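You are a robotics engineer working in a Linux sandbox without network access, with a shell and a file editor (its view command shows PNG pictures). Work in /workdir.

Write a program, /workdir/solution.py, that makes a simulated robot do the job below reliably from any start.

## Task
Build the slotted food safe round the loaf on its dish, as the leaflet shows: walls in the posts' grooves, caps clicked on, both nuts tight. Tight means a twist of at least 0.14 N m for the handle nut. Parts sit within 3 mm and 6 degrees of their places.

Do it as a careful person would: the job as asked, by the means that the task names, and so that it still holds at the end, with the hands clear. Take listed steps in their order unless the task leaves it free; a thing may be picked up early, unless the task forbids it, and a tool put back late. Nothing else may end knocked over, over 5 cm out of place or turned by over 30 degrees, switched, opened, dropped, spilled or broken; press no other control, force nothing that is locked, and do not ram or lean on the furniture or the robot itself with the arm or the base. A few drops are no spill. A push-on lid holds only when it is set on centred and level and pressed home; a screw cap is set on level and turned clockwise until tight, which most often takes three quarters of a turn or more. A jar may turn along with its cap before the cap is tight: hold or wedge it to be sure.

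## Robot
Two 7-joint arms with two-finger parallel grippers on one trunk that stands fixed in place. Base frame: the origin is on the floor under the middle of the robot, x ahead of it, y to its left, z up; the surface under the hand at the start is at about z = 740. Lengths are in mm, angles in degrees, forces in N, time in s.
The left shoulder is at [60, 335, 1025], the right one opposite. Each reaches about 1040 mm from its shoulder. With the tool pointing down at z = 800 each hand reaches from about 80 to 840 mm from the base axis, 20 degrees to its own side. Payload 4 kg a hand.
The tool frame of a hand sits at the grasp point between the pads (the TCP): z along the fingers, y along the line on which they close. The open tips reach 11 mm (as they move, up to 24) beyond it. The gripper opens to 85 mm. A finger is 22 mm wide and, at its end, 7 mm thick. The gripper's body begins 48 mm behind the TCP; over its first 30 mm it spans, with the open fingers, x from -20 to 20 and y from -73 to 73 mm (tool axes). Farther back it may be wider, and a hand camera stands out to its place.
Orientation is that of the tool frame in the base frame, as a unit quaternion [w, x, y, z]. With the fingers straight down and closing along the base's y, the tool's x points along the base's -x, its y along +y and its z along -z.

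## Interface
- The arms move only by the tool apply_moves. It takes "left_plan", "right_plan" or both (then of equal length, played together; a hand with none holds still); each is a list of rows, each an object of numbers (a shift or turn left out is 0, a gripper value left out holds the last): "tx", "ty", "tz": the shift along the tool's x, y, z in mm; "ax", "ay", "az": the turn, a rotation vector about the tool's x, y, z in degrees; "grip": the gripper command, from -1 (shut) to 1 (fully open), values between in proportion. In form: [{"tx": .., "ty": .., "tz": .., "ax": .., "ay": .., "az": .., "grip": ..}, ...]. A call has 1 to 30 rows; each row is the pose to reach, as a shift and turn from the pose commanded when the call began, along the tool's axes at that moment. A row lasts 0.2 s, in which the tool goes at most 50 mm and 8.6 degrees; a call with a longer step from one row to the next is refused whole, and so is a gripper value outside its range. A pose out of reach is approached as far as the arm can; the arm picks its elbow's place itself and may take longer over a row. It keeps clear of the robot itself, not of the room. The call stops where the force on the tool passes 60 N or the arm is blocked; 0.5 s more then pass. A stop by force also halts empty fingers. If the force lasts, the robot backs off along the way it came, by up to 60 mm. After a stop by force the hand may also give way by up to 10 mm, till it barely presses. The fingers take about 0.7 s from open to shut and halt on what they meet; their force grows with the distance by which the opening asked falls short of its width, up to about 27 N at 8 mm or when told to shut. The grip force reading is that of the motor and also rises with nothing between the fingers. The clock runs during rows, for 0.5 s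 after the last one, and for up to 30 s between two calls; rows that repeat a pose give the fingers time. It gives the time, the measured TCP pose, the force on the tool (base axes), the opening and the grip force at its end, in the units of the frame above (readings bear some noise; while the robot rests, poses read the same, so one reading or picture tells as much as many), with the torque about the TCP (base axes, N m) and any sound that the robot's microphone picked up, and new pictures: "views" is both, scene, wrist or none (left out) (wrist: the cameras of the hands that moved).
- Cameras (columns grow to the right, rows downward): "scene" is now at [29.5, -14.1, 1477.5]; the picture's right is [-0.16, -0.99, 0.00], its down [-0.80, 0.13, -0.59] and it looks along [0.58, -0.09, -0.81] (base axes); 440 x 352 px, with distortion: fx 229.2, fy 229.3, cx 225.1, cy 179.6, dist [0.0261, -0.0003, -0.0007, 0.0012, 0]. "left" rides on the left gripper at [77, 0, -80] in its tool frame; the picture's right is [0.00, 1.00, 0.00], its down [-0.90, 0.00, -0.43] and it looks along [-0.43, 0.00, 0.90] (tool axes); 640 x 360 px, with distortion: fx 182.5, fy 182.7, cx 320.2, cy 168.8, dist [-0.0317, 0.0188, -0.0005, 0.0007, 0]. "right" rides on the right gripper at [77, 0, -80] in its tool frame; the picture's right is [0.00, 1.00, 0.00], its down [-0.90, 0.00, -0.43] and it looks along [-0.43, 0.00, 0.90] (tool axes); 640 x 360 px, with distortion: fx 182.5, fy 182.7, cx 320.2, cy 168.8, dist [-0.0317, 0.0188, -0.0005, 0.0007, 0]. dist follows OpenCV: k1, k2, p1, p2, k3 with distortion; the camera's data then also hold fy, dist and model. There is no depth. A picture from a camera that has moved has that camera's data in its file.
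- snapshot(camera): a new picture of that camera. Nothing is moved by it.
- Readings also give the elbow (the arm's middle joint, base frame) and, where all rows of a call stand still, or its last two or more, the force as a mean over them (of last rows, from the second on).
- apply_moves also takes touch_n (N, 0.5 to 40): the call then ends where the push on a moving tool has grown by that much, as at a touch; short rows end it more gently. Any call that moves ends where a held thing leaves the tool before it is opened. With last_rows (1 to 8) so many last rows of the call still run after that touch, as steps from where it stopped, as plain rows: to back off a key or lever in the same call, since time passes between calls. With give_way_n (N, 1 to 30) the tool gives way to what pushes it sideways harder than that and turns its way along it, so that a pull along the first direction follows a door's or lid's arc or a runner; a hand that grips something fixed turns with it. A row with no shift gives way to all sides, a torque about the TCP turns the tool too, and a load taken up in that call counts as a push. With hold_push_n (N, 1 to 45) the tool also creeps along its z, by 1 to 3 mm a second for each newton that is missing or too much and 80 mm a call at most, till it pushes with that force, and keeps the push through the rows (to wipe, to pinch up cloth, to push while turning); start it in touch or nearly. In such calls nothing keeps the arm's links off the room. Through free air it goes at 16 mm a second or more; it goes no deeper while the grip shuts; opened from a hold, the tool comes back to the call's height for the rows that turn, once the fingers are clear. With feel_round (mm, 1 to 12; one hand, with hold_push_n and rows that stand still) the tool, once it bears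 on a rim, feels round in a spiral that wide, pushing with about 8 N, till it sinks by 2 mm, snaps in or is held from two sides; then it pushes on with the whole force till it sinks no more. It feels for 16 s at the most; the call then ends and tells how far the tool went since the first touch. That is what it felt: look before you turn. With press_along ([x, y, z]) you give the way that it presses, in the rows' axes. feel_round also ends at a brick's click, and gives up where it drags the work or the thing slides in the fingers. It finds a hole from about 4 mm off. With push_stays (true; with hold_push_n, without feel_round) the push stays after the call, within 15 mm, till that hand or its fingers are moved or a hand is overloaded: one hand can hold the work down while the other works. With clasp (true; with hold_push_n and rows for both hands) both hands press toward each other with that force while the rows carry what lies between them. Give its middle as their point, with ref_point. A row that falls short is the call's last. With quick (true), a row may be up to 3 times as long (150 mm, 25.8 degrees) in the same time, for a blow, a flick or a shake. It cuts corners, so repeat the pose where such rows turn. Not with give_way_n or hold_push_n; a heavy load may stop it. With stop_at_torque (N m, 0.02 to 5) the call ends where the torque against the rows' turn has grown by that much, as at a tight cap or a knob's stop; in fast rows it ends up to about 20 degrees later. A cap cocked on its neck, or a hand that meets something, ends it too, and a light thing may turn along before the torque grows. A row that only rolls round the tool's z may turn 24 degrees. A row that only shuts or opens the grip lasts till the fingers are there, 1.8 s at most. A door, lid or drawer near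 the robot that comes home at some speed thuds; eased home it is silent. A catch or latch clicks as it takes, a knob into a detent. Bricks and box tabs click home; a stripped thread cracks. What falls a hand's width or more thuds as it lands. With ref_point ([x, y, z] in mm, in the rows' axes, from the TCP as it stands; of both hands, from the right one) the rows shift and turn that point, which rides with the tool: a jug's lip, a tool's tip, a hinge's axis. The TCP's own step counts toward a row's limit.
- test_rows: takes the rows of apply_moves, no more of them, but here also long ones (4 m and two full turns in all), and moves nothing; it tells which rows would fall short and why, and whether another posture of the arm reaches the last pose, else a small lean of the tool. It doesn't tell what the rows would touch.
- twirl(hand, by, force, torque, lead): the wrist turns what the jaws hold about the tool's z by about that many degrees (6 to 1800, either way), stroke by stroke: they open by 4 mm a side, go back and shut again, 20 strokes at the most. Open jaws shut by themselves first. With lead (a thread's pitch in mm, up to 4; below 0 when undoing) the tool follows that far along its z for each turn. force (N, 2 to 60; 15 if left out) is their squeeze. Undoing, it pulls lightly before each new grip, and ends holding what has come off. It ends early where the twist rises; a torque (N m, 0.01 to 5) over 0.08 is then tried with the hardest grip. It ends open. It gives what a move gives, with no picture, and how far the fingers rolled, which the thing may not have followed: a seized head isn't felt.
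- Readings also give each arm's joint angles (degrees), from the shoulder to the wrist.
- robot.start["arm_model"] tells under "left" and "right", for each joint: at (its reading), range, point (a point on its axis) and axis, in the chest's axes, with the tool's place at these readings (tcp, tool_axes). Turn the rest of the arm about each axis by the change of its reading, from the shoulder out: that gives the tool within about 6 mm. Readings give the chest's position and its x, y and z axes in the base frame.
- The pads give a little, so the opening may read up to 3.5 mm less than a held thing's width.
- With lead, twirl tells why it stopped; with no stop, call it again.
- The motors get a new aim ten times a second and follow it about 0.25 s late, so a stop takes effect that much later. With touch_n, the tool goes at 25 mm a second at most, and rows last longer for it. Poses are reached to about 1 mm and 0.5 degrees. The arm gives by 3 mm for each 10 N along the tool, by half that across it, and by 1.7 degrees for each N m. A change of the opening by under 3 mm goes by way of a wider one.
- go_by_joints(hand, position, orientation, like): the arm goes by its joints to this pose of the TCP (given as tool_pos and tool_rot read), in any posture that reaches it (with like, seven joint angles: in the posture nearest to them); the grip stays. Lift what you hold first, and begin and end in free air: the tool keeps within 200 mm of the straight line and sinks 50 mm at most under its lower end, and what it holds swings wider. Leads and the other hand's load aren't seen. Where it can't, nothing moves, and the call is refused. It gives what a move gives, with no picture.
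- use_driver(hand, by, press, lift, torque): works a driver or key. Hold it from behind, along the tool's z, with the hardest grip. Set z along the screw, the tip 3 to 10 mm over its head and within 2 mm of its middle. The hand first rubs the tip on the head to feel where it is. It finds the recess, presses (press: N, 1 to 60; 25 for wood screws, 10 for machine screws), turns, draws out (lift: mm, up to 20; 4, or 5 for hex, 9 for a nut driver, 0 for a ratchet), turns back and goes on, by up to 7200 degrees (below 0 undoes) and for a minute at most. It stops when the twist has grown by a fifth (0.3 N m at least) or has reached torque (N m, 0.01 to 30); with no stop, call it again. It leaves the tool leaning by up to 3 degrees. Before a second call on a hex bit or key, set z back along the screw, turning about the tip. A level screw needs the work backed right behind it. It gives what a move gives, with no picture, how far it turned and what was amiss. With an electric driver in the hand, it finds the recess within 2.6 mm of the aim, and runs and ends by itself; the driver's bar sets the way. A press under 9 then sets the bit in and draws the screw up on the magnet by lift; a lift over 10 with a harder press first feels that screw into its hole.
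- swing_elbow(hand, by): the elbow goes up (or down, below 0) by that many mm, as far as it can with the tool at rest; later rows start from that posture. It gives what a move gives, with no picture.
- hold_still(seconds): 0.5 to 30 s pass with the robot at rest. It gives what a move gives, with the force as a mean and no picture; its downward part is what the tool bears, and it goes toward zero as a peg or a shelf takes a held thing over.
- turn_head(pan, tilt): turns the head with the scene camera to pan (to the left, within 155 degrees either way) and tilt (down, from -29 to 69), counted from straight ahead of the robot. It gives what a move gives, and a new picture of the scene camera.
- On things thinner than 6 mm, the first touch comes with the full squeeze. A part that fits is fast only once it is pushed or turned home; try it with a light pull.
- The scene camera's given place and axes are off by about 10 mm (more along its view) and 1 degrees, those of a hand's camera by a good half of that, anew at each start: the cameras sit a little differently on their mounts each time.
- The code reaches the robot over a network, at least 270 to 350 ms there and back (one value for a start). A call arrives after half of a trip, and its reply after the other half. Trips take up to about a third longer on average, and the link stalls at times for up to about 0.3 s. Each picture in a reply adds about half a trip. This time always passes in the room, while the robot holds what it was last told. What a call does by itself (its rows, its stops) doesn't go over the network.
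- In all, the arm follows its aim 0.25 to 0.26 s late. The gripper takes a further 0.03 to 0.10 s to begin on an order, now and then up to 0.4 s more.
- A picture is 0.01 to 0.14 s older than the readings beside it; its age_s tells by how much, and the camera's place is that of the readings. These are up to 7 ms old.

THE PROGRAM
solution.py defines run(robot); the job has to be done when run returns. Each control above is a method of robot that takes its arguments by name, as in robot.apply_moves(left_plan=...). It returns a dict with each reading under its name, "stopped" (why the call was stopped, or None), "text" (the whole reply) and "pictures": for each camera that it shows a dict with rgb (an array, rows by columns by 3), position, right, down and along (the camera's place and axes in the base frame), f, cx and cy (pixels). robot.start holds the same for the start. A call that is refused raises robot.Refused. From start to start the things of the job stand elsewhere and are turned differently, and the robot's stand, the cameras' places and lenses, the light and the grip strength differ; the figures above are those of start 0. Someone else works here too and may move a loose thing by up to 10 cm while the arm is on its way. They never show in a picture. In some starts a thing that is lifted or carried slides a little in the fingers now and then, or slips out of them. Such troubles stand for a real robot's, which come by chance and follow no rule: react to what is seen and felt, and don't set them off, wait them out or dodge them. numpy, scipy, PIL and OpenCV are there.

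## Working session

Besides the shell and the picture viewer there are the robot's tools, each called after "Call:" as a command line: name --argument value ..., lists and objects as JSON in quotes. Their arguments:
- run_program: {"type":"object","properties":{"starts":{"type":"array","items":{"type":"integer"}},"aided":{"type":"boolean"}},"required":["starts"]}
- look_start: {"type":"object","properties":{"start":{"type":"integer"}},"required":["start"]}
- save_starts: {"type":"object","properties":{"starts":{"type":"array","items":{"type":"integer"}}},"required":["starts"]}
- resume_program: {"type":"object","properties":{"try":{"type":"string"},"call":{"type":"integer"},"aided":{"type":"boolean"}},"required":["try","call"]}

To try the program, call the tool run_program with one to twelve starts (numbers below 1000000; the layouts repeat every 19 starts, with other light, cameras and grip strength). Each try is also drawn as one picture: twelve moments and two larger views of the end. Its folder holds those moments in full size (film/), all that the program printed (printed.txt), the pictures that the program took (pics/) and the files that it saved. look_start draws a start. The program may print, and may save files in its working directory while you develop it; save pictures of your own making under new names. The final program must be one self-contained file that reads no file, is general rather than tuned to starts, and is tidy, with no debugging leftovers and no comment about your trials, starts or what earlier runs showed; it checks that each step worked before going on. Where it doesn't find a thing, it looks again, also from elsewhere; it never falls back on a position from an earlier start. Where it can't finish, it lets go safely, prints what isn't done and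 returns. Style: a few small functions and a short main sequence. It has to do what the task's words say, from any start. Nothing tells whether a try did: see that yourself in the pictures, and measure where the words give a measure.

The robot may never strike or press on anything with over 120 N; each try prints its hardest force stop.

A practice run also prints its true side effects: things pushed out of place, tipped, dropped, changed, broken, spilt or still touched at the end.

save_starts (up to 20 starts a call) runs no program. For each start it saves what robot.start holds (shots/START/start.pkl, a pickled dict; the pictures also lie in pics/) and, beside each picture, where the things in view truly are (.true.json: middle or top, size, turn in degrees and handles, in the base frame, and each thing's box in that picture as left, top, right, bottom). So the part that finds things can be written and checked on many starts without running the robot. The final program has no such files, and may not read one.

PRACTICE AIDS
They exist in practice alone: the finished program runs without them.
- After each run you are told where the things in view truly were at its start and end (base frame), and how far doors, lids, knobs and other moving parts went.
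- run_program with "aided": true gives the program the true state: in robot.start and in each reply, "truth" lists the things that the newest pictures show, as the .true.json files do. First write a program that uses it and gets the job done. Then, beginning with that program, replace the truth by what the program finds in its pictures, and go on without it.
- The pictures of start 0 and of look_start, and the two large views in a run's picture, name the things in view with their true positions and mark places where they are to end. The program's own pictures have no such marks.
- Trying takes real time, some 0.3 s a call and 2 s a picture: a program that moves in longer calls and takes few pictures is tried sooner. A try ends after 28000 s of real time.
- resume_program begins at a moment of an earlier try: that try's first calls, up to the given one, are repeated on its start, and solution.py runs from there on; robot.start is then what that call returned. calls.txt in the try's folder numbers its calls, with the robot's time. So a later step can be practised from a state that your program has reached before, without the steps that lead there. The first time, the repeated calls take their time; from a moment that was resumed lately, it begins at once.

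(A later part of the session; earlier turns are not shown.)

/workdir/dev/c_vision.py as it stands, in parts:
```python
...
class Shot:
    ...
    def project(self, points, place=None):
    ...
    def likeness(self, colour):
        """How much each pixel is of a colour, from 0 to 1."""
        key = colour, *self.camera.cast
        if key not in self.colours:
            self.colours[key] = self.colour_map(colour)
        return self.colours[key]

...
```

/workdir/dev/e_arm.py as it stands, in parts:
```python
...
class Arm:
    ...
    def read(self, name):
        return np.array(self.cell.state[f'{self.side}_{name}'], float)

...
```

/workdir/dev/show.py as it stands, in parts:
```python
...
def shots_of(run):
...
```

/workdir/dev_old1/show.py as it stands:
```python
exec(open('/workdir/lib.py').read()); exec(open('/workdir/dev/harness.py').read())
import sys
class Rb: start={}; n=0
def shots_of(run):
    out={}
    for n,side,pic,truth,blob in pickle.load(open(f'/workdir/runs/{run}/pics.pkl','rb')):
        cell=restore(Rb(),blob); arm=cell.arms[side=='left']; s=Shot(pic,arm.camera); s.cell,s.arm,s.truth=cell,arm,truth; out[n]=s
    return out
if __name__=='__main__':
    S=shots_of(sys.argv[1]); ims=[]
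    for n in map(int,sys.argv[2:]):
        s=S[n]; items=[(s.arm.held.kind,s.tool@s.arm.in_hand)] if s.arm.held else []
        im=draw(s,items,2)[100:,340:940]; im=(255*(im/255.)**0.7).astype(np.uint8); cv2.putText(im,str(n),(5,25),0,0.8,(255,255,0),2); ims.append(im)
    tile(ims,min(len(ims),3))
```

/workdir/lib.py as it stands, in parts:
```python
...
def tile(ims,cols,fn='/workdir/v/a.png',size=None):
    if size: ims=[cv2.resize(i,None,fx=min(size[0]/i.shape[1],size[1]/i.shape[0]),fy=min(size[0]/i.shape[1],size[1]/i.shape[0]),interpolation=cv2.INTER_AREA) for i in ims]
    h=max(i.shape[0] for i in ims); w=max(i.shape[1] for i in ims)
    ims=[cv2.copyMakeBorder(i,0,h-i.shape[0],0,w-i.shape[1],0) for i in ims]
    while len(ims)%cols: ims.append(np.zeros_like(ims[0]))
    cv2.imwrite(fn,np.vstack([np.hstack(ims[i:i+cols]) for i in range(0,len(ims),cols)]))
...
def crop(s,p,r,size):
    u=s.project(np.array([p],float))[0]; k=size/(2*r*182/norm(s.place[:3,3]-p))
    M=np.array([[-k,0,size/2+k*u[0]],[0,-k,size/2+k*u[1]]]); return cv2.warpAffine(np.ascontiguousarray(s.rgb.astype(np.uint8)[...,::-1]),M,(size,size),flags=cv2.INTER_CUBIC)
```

```bash
cd /workdir && cat > dev/t22.py <<'E'
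exec(open('/workdir/dev/show.py').read().split("if __name__")[0])
ims=[]
P={3:[(258.5,217.5,746)],9:[(209.5,-104.2,746)],32:[(421.4,384.9,746),(579.8,361.7,756)],12:[(492.3,25.6,756),(323,290.4,756)],6:[(477.5,402.4,748)],5:[(260,-77,750)]}
for n,tg in P.items():
    S=list(shots_of(f'015_start{n}').values())
    for i,p in enumerate(tg):
        for s in S[3*i:3*i+3]:
            p=np.array(p); ims.append(crop(s,p,26,160)); rgb=s.rgb
            u=s.project((p+(0,6,6))[None])[0].round().astype(int); r=s.ratios-s.camera.cast
            print(n,'rgb',rgb[u[1],u[0]],'red,blue',r[u[1],u[0]],'bg',r[u[1],u[0]+22],r[u[1]+22,u[0]],'cast',s.camera.cast)
            s.rgb=np.dstack([s.likeness('green' if n==6 else 'yellow')*255]*3); ims.append(crop(s,p,26,160)); s.rgb=rgb
tile(ims,6)
E
python3 dev/t22.py
```

```text
3 rgb [240. 201.  86.] red,blue [ 0.15 -0.77] bg [ 0.11 -0.07] [ 0.11 -0.08] cast [ 0.02 -0.03]
3 rgb [224. 181.  57.] red,blue [ 0.18 -1.02] bg [ 0.26 -0.41] [-0.06 -0.07] cast [ 0.02 -0.03]
3 rgb [190. 151.  30.] red,blue [ 0.2 -1.4] bg [-0.08 -0.1 ] [ 0.31 -0.51] cast [ 0.02 -0.03]
9 rgb [91. 73. 14.] red,blue [ 0.21 -1.33] bg [-0.   -0.06] [ 0.31 -0.46] cast [-0.02  0.02]
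9 rgb [130. 109.  59.] red,blue [ 0.18 -0.59] bg [ 0.06 -0.16] [ 0.08 -0.07] cast [-0.02  0.02]
9 rgb [91. 73. 14.] red,blue [ 0.22 -1.33] bg [ 0.02 -0.34] [ 0.05 -0.17] cast [-0.02  0.02]
32 rgb [206. 167.  52.] red,blue [ 0.17 -1.05] bg [-0.08 -0.07] [-0.08 -0.09] cast [ 0.03 -0.01]
32 rgb [239. 218. 125.] red,blue [ 0.06 -0.52] bg [ 0.26 -0.43] [-0.06 -0.07] cast [ 0.03 -0.01]
32 rgb [144. 111.  26.] red,blue [ 0.21 -1.23] bg [-0.08 -0.1 ] [ 0.3  -0.45] cast [ 0.03 -0.01]
32 rgb [190. 149.  27.] red,blue [ 0.2  -1.47] bg [ 0.14 -0.29] [-0.08 -0.11] cast [ 0.03 -0.01]
32 rgb [225. 187.  78.] red,blue [ 0.14 -0.81] bg [ 0.21 -0.47] [ 0.15 -0.24] cast [ 0.03 -0.01]
32 rgb [160. 123.  23.] red,blue [ 0.21 -1.41] bg [ 0.18 -0.32] [ 0.29 -0.48] cast [ 0.03 -0.01]
12 rgb [222. 204. 120.] red,blue [ 0.17 -0.58] bg [ 0.29 -0.42] [ 0.29 -0.41] cast [-0.09  0.07]
12 rgb [205. 184.  79.] red,blue [ 0.19 -0.87] bg [ 0.28 -0.37] [ 0.29 -0.4 ] cast [-0.09  0.07]
12 rgb [208. 186.  41.] red,blue [ 0.2  -1.46] bg [ 0.29 -0.47] [ 0.31 -0.51] cast [-0.09  0.07]
12 rgb [235. 225. 148.] red,blue [ 0.13 -0.48] bg [ 0.04 -0.07] [-0.05 -0.08] cast [-0.09  0.07]
12 rgb [255. 255. 160.] red,blue [ 0.09 -0.52] bg [ 0.28 -0.39] [-0.06 -0.08] cast [-0.09  0.07]
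12 rgb [212. 186.  44.] red,blue [ 0.21 -1.39] bg [ 0.3  -0.48] [ 0.32 -0.51] cast [-0.09  0.07]
6 rgb [ 62. 105.  73.] red,blue [-0.48 -0.32] bg [-0.08 -0.08] [-0.09 -0.09] cast [ 0.01 -0.02]
6 rgb [134. 171. 139.] red,blue [-0.24 -0.18] bg [-0.05 -0.06] [-0.07 -0.07] cast [ 0.01 -0.02]
6 rgb [37. 77. 47.] red,blue [-0.64 -0.41] bg [-0.08 -0.09] [-0.09 -0.08] cast [ 0.01 -0.02]
5 rgb [78. 69. 19.] red,blue [ 0.23 -1.13] bg [-0.03 -0.15] [ 0.28 -0.48] cast [-0.12  0.09]
5 rgb [89. 80. 35.] red,blue [ 0.21 -0.78] bg [ 0.07 -0.05] [ 0.07 -0.07] cast [-0.12  0.09]
5 rgb [160. 144.  34.] red,blue [ 0.22 -1.36] bg [ 0.28 -0.47] [ 0.03 -0.04] cast [-0.12  0.09]
```

View /workdir/v/a.png

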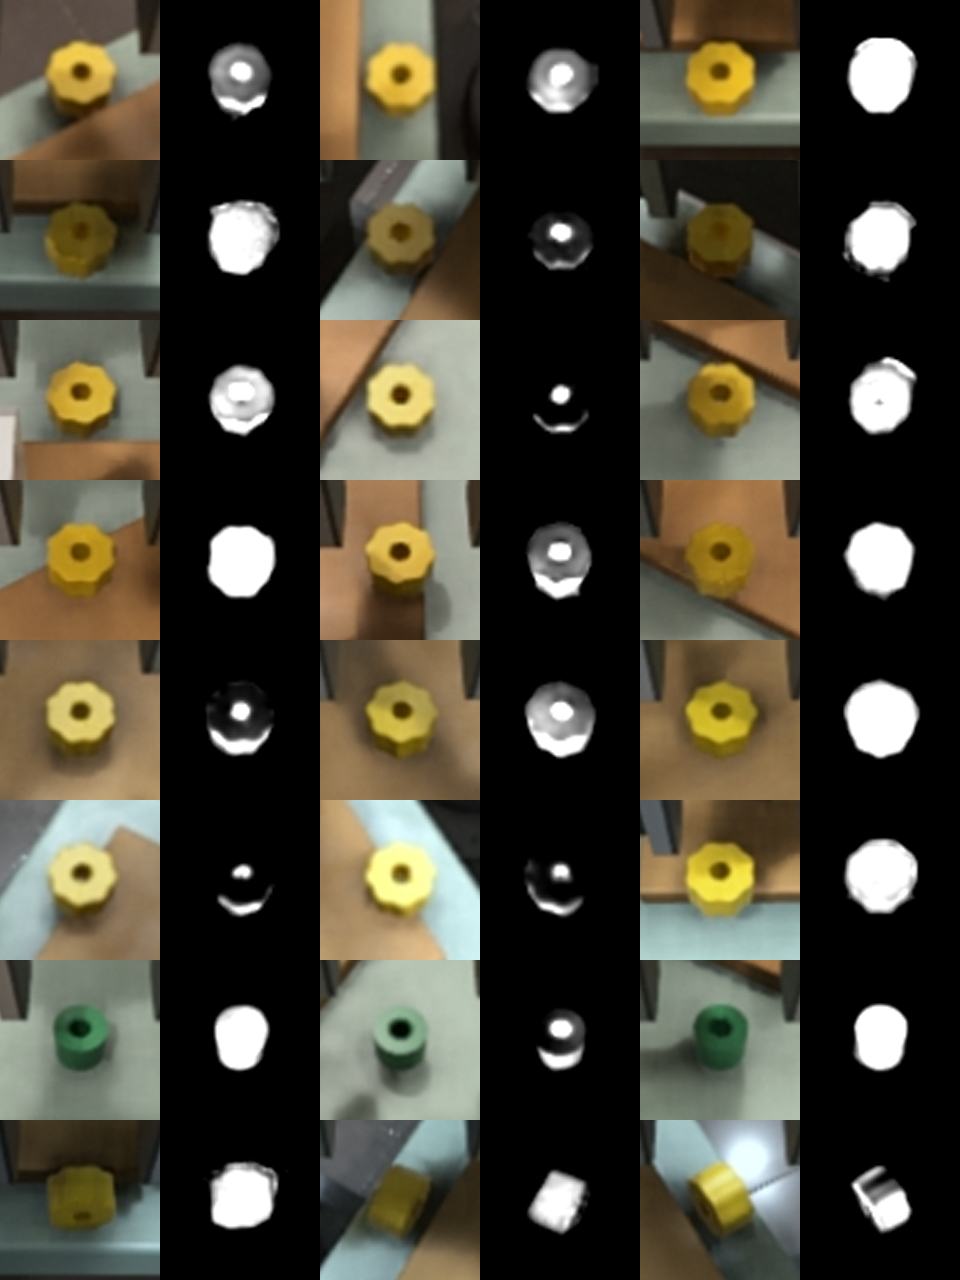

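```bash
cd /workdir && ls && ls dev && wc -l dev/[a-h]_*.py && cat dev/a_geom.py dev/b_shapes.py
```

```text
build.py
cam.py
data
dev
dev_old1
lib.py
mont.py
pics
runs
short.sh
shots
solution.py
start0
up.py
v
a_geom.py
b_shapes.py
c_vision.py
cal0.py
col.py
e1.py
e2.py
e3.py
e_arm.py
f_cell.py
g_plan.py
h_steps.py
harness.py
hist.py
known.txt
m1.py
mk3.py
shapefit.py
show.py
t1.py
t10.py
t11.py
t12.py
t13.py
t14.py
t15.py
t16.py
t17.py
t18.py
t19.py
t2.py
t20.py
t21.py
t22.py
t3.py
t4.py
t5.py
t6.py
t7.py
t8.py
t9.py
x0.py
x1.py
x2.py
x3.py
z_survey.py
   84 dev/a_geom.py
  128 dev/b_shapes.py
  317 dev/c_vision.py
  158 dev/e_arm.py
   64 dev/f_cell.py
   90 dev/g_plan.py
   92 dev/h_steps.py
  933 total
"""Builds the slotted food safe round the loaf, in the order of the leaflet."""
import itertools
from dataclasses import dataclass
from functools import cache, cached_property

import cv2
import numpy as np
from scipy.optimize import least_squares, linear_sum_assignment
from scipy.spatial.transform import Rotation

UP = np.array([0.0, 0.0, 1.0])


class Trouble(Exception):
    """A step did not work out."""


# ---------------------------------------------------------------- poses (4 x 4 matrices; mm and degrees)

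def pose(shift=(0, 0, 0), turn=(0, 0, 0)):
    T = np.eye(4)
    T[:3, :3] = Rotation.from_rotvec(np.radians(np.asarray(turn, float))).as_matrix()
    T[:3, 3] = shift
    return T


def flat(point, yaw=0.0):
    return pose(point, (0, 0, yaw))


def inv(T):
    return np.linalg.inv(T)


def carry(T, points):
    return np.asarray(points, float) @ T[:3, :3].T + T[:3, 3]


def turn_of(T):
    return np.degrees(Rotation.from_matrix(T[:3, :3]).as_rotvec())


def yaw_of(T):
    return float(np.degrees(np.arctan2(T[1, 0], T[0, 0])))


def tilt_of(T):
    return between(T[:3, 2], UP)


def wrap(angle, period=360.0):
    return (angle + period / 2) % period - period / 2


def norm(v):
    return float(np.linalg.norm(v))


def between(a, b):
    return np.degrees(np.arctan2(np.linalg.norm(np.cross(a, b), axis=-1), (a * b).sum(-1)))


def gap(A, B):
    """Level distance between two poses."""
    return norm((A - B)[:2, 3])


def moved(T, shift):
    return pose(shift) @ T


def raised(T, height):
    return moved(T, height * UP)


def turned(T, turn, point):
    """The pose, turned about a point by a rotation vector of the base frame."""
    return pose(point, turn) @ moved(T, -np.asarray(point, float))


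def pointing_down(point, yaw=0.0, lean=0.0):
    """Tool pose; at yaw 0 the camera is on the robot's side, and a lean above 0 lowers it."""
    return flat(point, yaw) @ pose(turn=(0, 180 - lean, 0))


# ---------------------------------------------------------------- the parts (origin in the middle of the underside)

def ring(radius, z, x=0.0, y=0.0, corners=24):
    a = np.linspace(0, 2 * np.pi, corners, endpoint=False)
    return np.c_[x + radius * np.cos(a), y + radius * np.sin(a), np.full(corners, float(z))]


def slab(length, width, levels, radius=0.0, x=0.0):
    """Corners of a block with rounded upright edges."""
    a = np.radians(np.linspace(0, 90, 5 if radius else 1))
    arc = np.c_[length / 2 - radius + radius * np.cos(a), width / 2 - radius + radius * np.sin(a)]
    return np.array([(x + sx * u, sy * v, z) for u, v in arc for sx in (1, -1) for sy in (1, -1) for z in levels])


def block(low, high, step):
    """Points on the faces of a box."""
    axes = [np.linspace(a, b, max(2, int(np.ceil((b - a) / step)) + 1)) for a, b in zip(low, high)]
    points = np.stack(np.meshgrid(*axes, indexing='ij'), -1).reshape(-1, 3)
    return points[(np.isclose(points, low) | np.isclose(points, high)).any(1)]


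def box(length, width, low, high, x=0.0, y=0.0):
    return np.array([(x - length / 2, y - width / 2, low), (x + length / 2, y + width / 2, high)])


@dataclass(eq=False)
class Kind:
    """A sort of part."""
    name: str
    boxes: list                     # the room that it takes
    colour: str = ''
    period: float = 180             # the turn after which it looks the same
    pieces: list = ()               # convex pieces that make its outline
    holes: list = ()
    patches: list = ()              # level patches that give it away: colour, height, length, width, free rim
    marks: list = ()                # dark places that tell its quarter turns apart
    loose: tuple = ()               # how far a rough find may be off, along and about its axes
    tumbles: tuple = ()             # the tilts at which it may lie when it has fallen over

    @cached_property
    def size(self):
        return np.ptp(np.vstack(self.boxes), axis=0)

    @cached_property
    def skin(self):
        return np.vstack([block(low, high, 12) for low, high in self.boxes] if self.period else self.pieces)

    def middle(self, T):
        return carry(T, UP * self.size[2] / 2)

    def resting(self, T, level):
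        """The pose, raised or lowered till the part just touches that level."""
        return raised(T, level - carry(T, self.skin)[:, 2].min())


@dataclass(eq=False)
class Part:
    kind: Kind
    at: np.ndarray
    fitted: bool = False

    def distance(self, points):
        """How far the nearest of the points is from the part; below 0 inside it."""
        local = carry(inv(self.at), points)
        over = np.array([np.maximum(low - local, local - high) for low, high in self.kind.boxes])
        return (np.linalg.norm(np.maximum(over, 0), axis=-1) + np.minimum(over.max(-1), 0)).min()

    def hides(self, eye, points):
        """Which of the points lie behind the part."""
        eye, points = carry(inv(self.at), eye), carry(inv(self.at), points)
        t = (np.array(self.kind.boxes)[:, :, None] + np.array([-0.7, 0.7])[:, None, None] - eye) / (points - eye + 1e-9)
        enter, leave = t.min(1).max(-1), t.max(1).min(-1)
        return ((enter < leave) & (leave > 0) & (enter < 0.985)).any(0)


TABLE, BOARD = 740.0, 750.0
PITCH, PLATE, ROD_TOP, STUD, STUD_TOP = 75.0, 12.0, 110.0, 62.0, 22.0
CORNERS = [(PITCH, PITCH), (-PITCH, PITCH), (-PITCH, -PITCH), (PITCH, -PITCH)]

PADS = Kind('pads', [], 'dark',
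            pieces=[np.r_[slab(22, 6.5, (-26.1, 8.3)), slab(15.8, 6.5, (11.4,))] + (0, y, 0) for y in (-45.95, 45.95)])
ROD = Kind('rod', [box(6, 6, 0, ROD_TOP)])
STANDS = {'wall': Kind('rack', [box(120, 20, 0, 25)]), 'post': Kind('pin', [box(4, 4, 0, 35)])}
PLANK = Kind('board', [box(880, 380, 0, 10)], 'wood', pieces=[slab(880, 380, (0, 10))],
             patches=[('wood', 0, 880, 380, 15)], loose=(15, 15, 0, 0, 0, 2))
BASE = Kind('base', [box(180, 180, 0, PLATE)], 'green', loose=(20, 20, 0, 0, 0, 10), patches=[('green', PLATE, 180, 180, 15)],
            pieces=[slab(179, 179, (10.8,))],
            marks=[p for s in (-1, 1) for u in range(-16, 17, 4) for p in ((61 * s, u, 13), (u, 45 * s, 13))])
LEAFLET = Kind('leaflet', [box(420, 6, 0, 297)], 'white', 360, [block((-210, -1, 0), (210, 1, 297), 30)],
               patches=[('white', -5, 420, 24, 20)], loose=(15, 10, 0, 1, 0, 2))
DISH = Kind('dish', [box(116, 84, 0, 16)], 'white', patches=[('white', 12, 116, 84, 12)], loose=(8, 8, 3, 1, 1, 6),
            pieces=[np.r_[slab(114, 82, (11,), 9), slab(116, 84, (14, 15), 9.5), slab(113, 81, (16.3,), 8)]])
CRUST = np.r_[slab(95, 51.7, (34.5,), 5.5), slab(88, 44.5, (40,), 5.5)]
LOAF = Kind('loaf', [box(96, 52, 0, 40)], 'brown', patches=[('brown', 30, 96, 52, 20)], loose=(8, 8, 4, 3, 3, 10),
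            pieces=[np.r_[slab(95, 51, (1,), 4), CRUST], CRUST])
POST = Kind('post', [box(20, 20, 0, 85)], 'green', 360, [slab(20, 20, (0, 85), 1.5), slab(20, 20, (85,), 1.5)], loose=(6, 6, 1, 0, 0, 20),
            patches=[('green', 40, 18, 18, 15), ('green', 78, 18, 18, 15)], marks=[(8, 0, 85), (0, 8, 85)])
WALL = Kind('wall', [box(137, 3, 0, 84)], 'white', pieces=[np.r_[slab(137, 3, (3, 81)), slab(131, 3, (0, 84))]],
            patches=[('rim', 83, 134, 4, 6)], loose=(5, 3, 0, 3, 0, 3))
ROOF = Kind('roof', [box(180, 180, 0, 4), box(36, 14, 4, 16)] + [box(6, 6, 4, STUD_TOP, x) for x in (-STUD, STUD)], 'white',
            pieces=[slab(179.8, 179.8, (0, 4), 8)], loose=(6, 6, 1, 0.5, 0.5, 4),
            holes=[ring(3.85, 4, x, y) for x, y in CORNERS], patches=[('white', 3, 180, 180, 12)],
            marks=[(x, y, 4) for x in (-14, 0, 14) for y in (-64, -47, -30, 30, 47, 64)])
CAP = Kind('cap', [box(17, 17, 0, 16)], 'green', 0, [np.r_[ring(8, 0), ring(8.5, 10.5), ring(8.5, 12.8), ring(4.8, 16)]],
           [ring(3.7, 0)], [('green', 3, 12, 12, 20)], loose=(6, 6, 8, 0, 0, 0), tumbles=(45, 90, 135, 180))
HANDLE = Kind('handle', [box(50, 20, 0, 6, x) for x in (-48, 48)] + [box(74, 12, 39, 51)] + [box(12, 12, 6, 39, x) for x in (-31, 31)],
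              'green', loose=(8, 6, 8, 2, 5, 5), holes=[ring(3.6, 6, x) for x in (-STUD, STUD)],
              pieces=[slab(50, 20, (0, 6), 4, x) for x in (-48, 48)]
              + [np.vstack([carry(pose((x, 0, 45), (0, 90, 0)), ring(5.8, 0)) for x in (-20, 20)])],
              patches=[('green', 0, 140, 16, 14), ('green', 40, 60, 9, 10)])
NUT = Kind('nut', [box(21, 21, 0, 12)], 'yellow', 0, [np.r_[ring(10.4, 0), ring(10.4, 12)]],
           [ring(3, 0), ring(3, 12)], [('yellow', 1, 16, 16, 20)], loose=(6, 6, 8, 0, 0, 0), tumbles=(40, 80))
KIT = {WALL: 4, POST: 4, ROOF: 1, DISH: 1, LOAF: 1, HANDLE: 1, CAP: 4, NUT: 2}


def tip(opening):
    """How far the fingertips reach beyond the TCP."""
    return float(np.sqrt(61.6 ** 2 - (min(opening, 85) / 2 - 4.8) ** 2) - 37.3)


@cache
def hand(opening):
    """The gripper, its camera and the wrist, in the tool frame."""
    w, e = opening / 2, tip(opening)
    finger = [(15.8, 0, 6.5, e - 3, e), (22, 0, 6.5, e - 38, e - 3), (16, 6.5, 12.5, e - 40, e - 11), (26, 0, 33, e - 62, e - 42)]
    return Kind('hand', [box(length, b - a, low, high, 0, side * (w + (a + b) / 2)) for length, a, b, low, high in finger for side in (-1, 1)]
                + [box(40, 146, -80, -52)])
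```

```bash
cd /workdir && cat dev/c_vision.py
```

```text
# ---------------------------------------------------------------- pictures

HAND_CAMERA = pose((77, 0, -80), (0, -25.48, 0)) @ pose(turn=(0, 0, 90))


def ramp(value, low, high):
    return np.clip((value - low) / (high - low), 0, 1).astype(np.float32)


def sample(image, uv):
    uv = np.asarray(uv, np.float32)
    return cv2.remap(image, uv[..., 0], uv[..., 1], cv2.INTER_LINEAR, borderMode=cv2.BORDER_REPLICATE)


class Camera:
    """What has been learnt of a camera: how it sits on its mount, and its colour cast."""

    def __init__(self):
        self.mount = np.eye(4)
        self.cast = np.zeros(2)


class Shot:
    def __init__(self, picture, camera):
        self.camera = camera
        self.rgb = picture['rgb'].astype(np.float32)
        u, _, v = np.linalg.svd(np.array([picture['right'], picture['down'], picture['along']], float).T)
        self.given = pose(picture['position'])
        self.given[:3, :3] = u @ v
        self.focal = np.array([picture['f'], picture.get('fy', picture['f'])])
        self.centre = np.array([picture['cx'], picture['cy']])
        self.dist = np.array(picture.get('dist', np.zeros(5)), float)
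        self.tool = self.given @ inv(HAND_CAMERA)
        self.things = []            # what is known to stand about
        self.colours = {}

    @property
    def place(self):
        return self.given @ self.camera.mount

    def project(self, points, place=None):
        q = carry(inv(self.place if place is None else place), points)
        xy = np.clip(q[..., :2] / np.maximum(q[..., 2:], 1.0), -4, 4)
        x, y = xy[..., 0], xy[..., 1]
        k1, k2, p1, p2, k3 = self.dist
        r = x * x + y * y
        g = 1 + r * (k1 + r * (k2 + r * k3))
        bent = np.stack([x * g + 2 * p1 * x * y + p2 * (r + 2 * x * x), y * g + p1 * (r + 2 * y * y) + 2 * p2 * x * y], -1)
        return bent * self.focal + self.centre

    def inside(self, uv, margin=1):
        return ((uv >= margin) & (uv <= np.array(self.rgb.shape[1::-1]) - 1 - margin)).all(-1)

    @cached_property
    def ratios(self):
        log = np.log(cv2.GaussianBlur(self.rgb, (0, 0), 0.6) + 8)
        return log[..., [0, 2]] - log[..., [1]]

    def likeness(self, colour):
        """How much each pixel is of a colour, from 0 to 1."""
        key = colour, *self.camera.cast
        if key not in self.colours:
            self.colours[key] = self.colour_map(colour)
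        return self.colours[key]

    def colour_map(self, colour):
        red, blue = np.moveaxis(self.ratios - self.camera.cast, -1, 0)
        level = self.rgb.max(-1)
        if colour == 'green':
            return ramp(-red - blue, 0.3, 0.75) * ramp(-red, 0.02, 0.2)
        if colour == 'yellow':
            return ramp(-blue - 1.2 * np.maximum(red - 0.2, 0), 0.55, 1.1) * ramp(red, -0.15, 0.0)
        if colour == 'dark':
            return 1 - ramp(level, 40, 150)
        if colour == 'brown':
            return ramp(red + 0.6 * blue, 0.04, 0.1) * ramp(red, 0.15, 0.3)
        if colour == 'wood':
            return ramp(red, 0.05, 0.15) * ramp(-blue, 0.2, 0.32)
        pale = ramp(blue, -0.36, -0.15) * ramp(red, -0.35, -0.2) * ramp(level, 40, 110)
        if colour == 'rim':
            return pale * ramp(cv2.morphologyEx(np.log(self.rgb.min(-1) + 20), cv2.MORPH_TOPHAT, np.ones((7, 7))), 0.05, 0.4)
        return pale * (0.3 + 0.7 * np.maximum(ramp(red + blue, -0.135, -0.075), ramp(level, 225, 245)))

    def shows(self, points, kind, T):
        """Which points of a part are not hidden by other things."""
        others = [thing for thing in self.things if thing.kind is not kind or norm((thing.at - T)[:3, 3]) > 15]
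        return ~np.any([np.zeros(len(points), bool)] + [thing.hides(self.place[:3, 3], carry(T, points)) for thing in others], 0)

    def cover(self, parts):
        """The pixels that these parts hide."""
        mask = np.zeros(self.rgb.shape[:2], np.uint8)
        for part in parts:
            for cloud in [np.vstack(part.kind.pieces)] if part.kind.pieces else []:
                points = carry(part.at, cloud)
                points = points[carry(inv(self.place), points)[:, 2] > 30]
                if len(points) > 2:
                    cv2.fillConvexPoly(mask, cv2.convexHull(self.project(points).round().astype(np.int32)), 1)
        return cv2.dilate(mask, np.ones((5, 5)))


# ---------------------------------------------------------------- fitting outlines

def outline(shot, cloud, T):
    """Points (in the part's frame) along the outline of a convex piece, with their pixels and outward normals."""
    q = carry(inv(shot.place) @ T, cloud)
    if q[:, 2].min() < 10:
        return np.zeros((0, 3)), np.zeros((0, 2)), np.zeros((0, 2))
    plane = q[:, :2] / q[:, 2:] * shot.focal
    hull = cv2.convexHull(plane.astype(np.float32), returnPoints=False).ravel()
    hull = np.r_[hull, hull[0]]
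    run = np.r_[0, np.cumsum(np.linalg.norm(np.diff(plane[hull], axis=0), axis=1) + 1e-9)]
    at = np.linspace(0, run[-1], int(np.clip(run[-1] / 2, 12, 300)), endpoint=False) + 0.01
    side = np.clip(np.searchsorted(run, at) - 1, 0, len(hull) - 2)
    share = ((at - run[side]) / (run[side + 1] - run[side]))[:, None]
    a, b = cloud[hull[side]], cloud[hull[side + 1]]
    points = a + (b - a) * share
    uv = shot.project(carry(T, points))
    along = shot.project(carry(T, points + (b - a) * 0.01)) - uv
    normal = np.c_[along[:, 1], -along[:, 0]] / (np.linalg.norm(along, axis=1, keepdims=True) + 1e-12)
    keep = shot.inside(uv, 3)
    return points[keep], uv[keep], normal[keep]


def find_edges(shot, likeness, uv, normal, reach):
    """How far along each normal the part ends, and whether such an edge is there at all.

    Within a short reach, a sharp edge also counts where the same colour goes on behind it."""
    t = np.arange(-reach - 3, reach + 3.01, 0.5)
    line = uv[:, None] + normal[:, None] * t[:, None]
    like, rgb = sample(likeness, line), sample(shot.rgb, line)
    inner, outer = (like[:, :-12] + like[:, 2:-10]) / 2, (like[:, 10:-2] + like[:, 12:]) / 2
    slope = cv2.GaussianBlur(np.linalg.norm(rgb[:, 2:] - rgb[:, :-2], axis=2), (5, 1), 1.0)
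    before, here, after = slope[:, 4:-6], slope[:, 5:-5], slope[:, 6:-4]
    step = np.maximum(inner - outer, 0.35 * np.minimum(inner, outer) * (here > 7) * (reach <= 3))
    merit = step * np.sqrt(here) * (here >= before) * (here > after) * (1 - 0.3 * (t[6:-6] / reach) ** 2)
    k = (np.arange(len(uv)), merit.argmax(1))
    shift = 0.25 * (before[k] - after[k]) / np.minimum(before[k] - 2 * here[k] + after[k], -1e-6)
    return t[6:-6][k[1]] + shift, (merit[k] > 0) & (step[k] > 0.25)


def match(shot, likeness, kind, T, reach):
    """Outline points of a part that meet an edge in the picture, and how many were looked for."""
    eye = (inv(T) @ shot.place)[:3, 3]
    holes = [hole for hole in kind.holes if between(eye - hole[0], UP if hole[0, 2] else -UP) < 65]
    traces = [(*outline(shot, cloud, T), sign) for clouds, sign in ((kind.pieces, 1), (holes, -1)) for cloud in clouds]
    points, uv, normal = map(np.concatenate, zip(*[(points, uv, normal * sign) for points, uv, normal, sign in traces]))
    seen = shot.shows(points, kind, T) | (kind is PADS)
    points, uv, normal = points[seen], uv[seen], normal[seen]
    offset, good = find_edges(shot, likeness, uv, normal, reach) if seen.any() else (np.zeros(0), seen[seen])
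    return (points[good], (uv + normal * offset[:, None])[good], normal[good]), len(points)


def tamed(miss, scale):
    """Misses as they count in a sum of squares: large ones hardly more than small ones."""
    return np.sign(miss) * scale * np.sqrt(np.log1p((miss / scale) ** 2))


@dataclass
class Fit:
    at: np.ndarray
    met: int                        # outline points that lie on an edge of a picture
    shown: int                      # outline points in view

    @property
    def share(self):
        return self.met / max(self.shown, 1)

    @property
    def score(self):
        return self.met - (self.shown - self.met) / 2


CLOSE, MEDIUM, WIDE = (3, 2, 1.5), (8, 5, 3, 2, 1.5), (24, 16, 8, 5, 3, 2, 1.5, 1.5)


def fit(shots, kind, T, spread, reaches=MEDIUM, frame=None, camera=None):
    """The pose near T at which a part's outline best meets the pictures' edges, looked for within these reaches in turn.

    spread tells how far the pose may be off along and about each axis of frame (the part's own, if left out).
    With camera, that camera's mount is fitted too, with the help of the open pads in its pictures."""
    frame = T if frame is None else frame
    views = [(shot, shot.likeness(kind.colour), kind, None) for shot in shots]
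    pads = [(shot, shot.likeness(PADS.colour), PADS, shot.tool) for shot in shots if camera]
    scale = np.r_[spread, (10, 10, 10, 1, 1, 1) if camera else np.zeros(6), 0.3]
    free = scale > 0
    mount = camera.mount if camera else None

    def unpack(x):
        full = np.zeros(13)
        full[free] = x * scale[free]
        if camera:
            camera.mount = mount @ pose(full[6:9], full[9:12])
        return frame @ pose(full[:3], full[3:6]) @ inv(frame) @ T, full[12]

    def misses(x):
        part, swell = unpack(x)
        return np.concatenate([((shot.project(carry(part if at is None else at, points)) - uv) * normal).sum(1)
                               + swell * (at is None) for shot, at, ((points, uv, normal), _) in matches])

    x = np.zeros(free.sum())
    for reach in reaches:
        part = unpack(x)[0]
        matches = [(shot, at, match(shot, like, what, part if at is None else at, reach))
                   for shot, like, what, at in views + (pads if reach < 6 else [])]
        trust = min(1.0, np.sqrt(30 * len(matches) / (len(misses(x)) + 1)))
        x = least_squares(lambda y: np.r_[trust * tamed(misses(y), max(reach / 4, 0.4)), 0.5 * y], x, max_nfev=8).x
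    return Fit(unpack(x)[0], int((np.abs(misses(x)) < 0.8).sum()), sum(count for _, _, (_, count) in matches))


def fit_tumbled(shots, kind, T):
    """The best fit of a small round part near T, whichever way up it lies."""
    fits = []
    for tilt in (0, *kind.tumbles):
        for yaw in range(0, 360, 60) if tilt % 180 else [0]:
            frame = flat(kind.middle(fits[0].at if fits else T), yaw)
            start = frame @ pose(turn=(0, tilt, 0)) @ pose(-UP * kind.size[2] / 2)
            free = (0, 12, 20) if tilt % 180 else (0, 0, 0)
            fits.append(fit(shots, kind, start, (6, 6, 6, *free), MEDIUM if fits else WIDE[1:], frame))
    return max(fits, key=lambda found: found.score * (1 if abs(found.at[2, 2]) > 0.9999 else 0.9))


def quarter_turned(shots, kind, T):
    """Of the four quarter turns of a square part, the one at which its marks lie on dark places."""
    turns, dark = [T @ flat((0, 0, 0), yaw) for yaw in (0, 90, 180, 270)], np.zeros(4)
    for shot in shots:
        pits = cv2.morphologyEx(np.log(shot.rgb[..., 1] + 20), cv2.MORPH_BLACKHAT, np.ones((9, 9)))
        uv = np.array([shot.project(carry(turn, kind.marks)) for turn in turns])
        if shot.inside(uv).all():
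            dark += sample(pits, uv).mean(1)
    return turns[dark.argmax()]


def best_views(shots, kind, T, known, count=5):
    """The nearest pictures in which neither the hand nor a known thing hides the part."""
    corners = carry(T, np.vstack(kind.pieces))[None]

    def worth(shot):
        uv, free = shot.project(corners), cv2.blur(shot.rgb.max(-1), (7, 7)) * (1 - shot.cover(known))
        return (shot.inside(uv, 4) & (sample(free, uv) > 50)).mean() ** 2 / norm((shot.place - T)[:3, 3])
    return sorted(shots, key=worth)[-count:]


# ---------------------------------------------------------------- maps of the table

class Chart:
    """A level grid over the table, onto which pictures are laid."""

    def __init__(self, centre, half, step, level=BOARD):
        self.step, self.level = step, level
        self.xy = np.stack(np.meshgrid(*[c + np.arange(-h, h + step / 2, step) for c, h in zip(centre[:2], half)], indexing='ij'), -1)

    def lay(self, shot, image, z):
        """The picture's values at height z, and where the picture shows that place."""
        uv = shot.project(np.dstack([self.xy, np.full(self.xy.shape[:2], z)]))
        return sample(image, uv), shot.inside(uv)

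    def agreed(self, shots, colour, z, known=()):
        """The share of the pictures that show the colour there, of those in which nothing known hides the place."""
        votes = 0
        for shot in shots:
            like = shot.likeness(colour)
            free = 1 - shot.cover(known)
            both, seen = self.lay(shot, np.dstack([like, np.maximum(like, ramp(shot.rgb.max(-1), 50, 80))]) * free[..., None], z)
            votes = votes + both * seen[..., None]
        return votes[..., 0] / (votes[..., 1] + 0.5)

    def stencil(self, patch, yaw, open_back):
        """Weights that give the mean inside a patch less the mean round it."""
        _, _, length, width, rim = patch
        count = int((np.hypot(length, width) / 2 + 2 * rim) / self.step) + 2
        axis = np.arange(-count, count + 1) * self.step
        local = np.dstack(np.meshgrid(axis, axis, indexing='ij')) @ flat((0, 0, 0), yaw)[:2, :2]
        out = (np.abs(local) - (length / 2, width / 2)).max(-1)
        inner = ramp(-out, -1, 1)
        outer = ramp(out, 1, 3) * (out < rim + 3) * (local[..., 1] < (width / 2 if open_back else np.inf))
        return inner / inner.sum() - outer / outer.sum()

    def search(self, shots, kind, known):
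        """The places that look most like the part, best first, as (score, pose)."""
        layers = [self.agreed(shots, colour, self.level + z, known) for colour, z, *_ in kind.patches]
        best, turn = np.zeros(self.xy.shape[:2], np.float32), np.zeros(self.xy.shape[:2])
        for yaw in np.arange(-120, -60, 2) if kind in (LEAFLET, PLANK) else np.arange(0, 180, min(30, 400 / kind.size[0])):
            score = np.min([cv2.filter2D(layer, -1, self.stencil(patch, yaw, kind is LEAFLET))
                            for layer, patch in zip(layers, kind.patches)], 0)
            turn[score > best], best = yaw, np.maximum(best, score)
        while best.max() > 0.12:
            index = np.unravel_index(best.argmax(), best.shape)
            T = flat((*self.xy[index], self.level), turn[index])
            yield float(best[index]), T
            local = np.abs((self.xy - T[:2, 3]) @ T[:2, :2])
            best[(local < np.multiply(kind.size[:2], 0.9) + 6).all(-1)] = 0


def rough_base(shots):
    return next(Chart((550, 0), (350, 500), 4).search(shots, BASE, []))[1]


def gauge(shots, base):
    """Learns a hand camera's colour cast from the table and its mount from the base. Gives the base's pose."""
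    camera = shots[0].camera
    plate, table = Chart(base[:3, 3], (60, 60), 8), Chart(base[:3, 3], (260, 520), 8)
    for chart, z, colour, within in ((plate, BOARD + PLATE, (-0.66, -0.40), 9), (table, TABLE, (-0.08, -0.09), 0.07)):
        laid = [chart.lay(shot, np.dstack([shot.ratios - colour, shot.rgb.max(-1)]), z) for shot in shots]
        casts = np.concatenate([values[seen & (values[..., 2] > 70), :2] for values, seen in laid])
        camera.cast = np.median(casts[np.abs(casts - camera.cast).max(1) < within], 0)
    return fit(shots, BASE, base, BASE.loose, WIDE, camera=camera).at


def detect(shots, kind, count, chart, known):
    """Up to count parts of a kind, apart from the known ones."""
    found, start = [], {LEAFLET: pose((0, -12, -8), (-27, 0, 0)), PLANK: pose((TABLE - BOARD) * UP)}.get(kind, np.eye(4))
    for score, T in itertools.islice(chart.search(shots, kind, known), count):
        views = shots if kind in (LEAFLET, PLANK) else best_views(shots, kind, T, known)
        T = fit(views, kind, T @ start, kind.loose).at
        found.append(Part(kind, quarter_turned(views, kind, T) if kind.marks else T))
    return found
```

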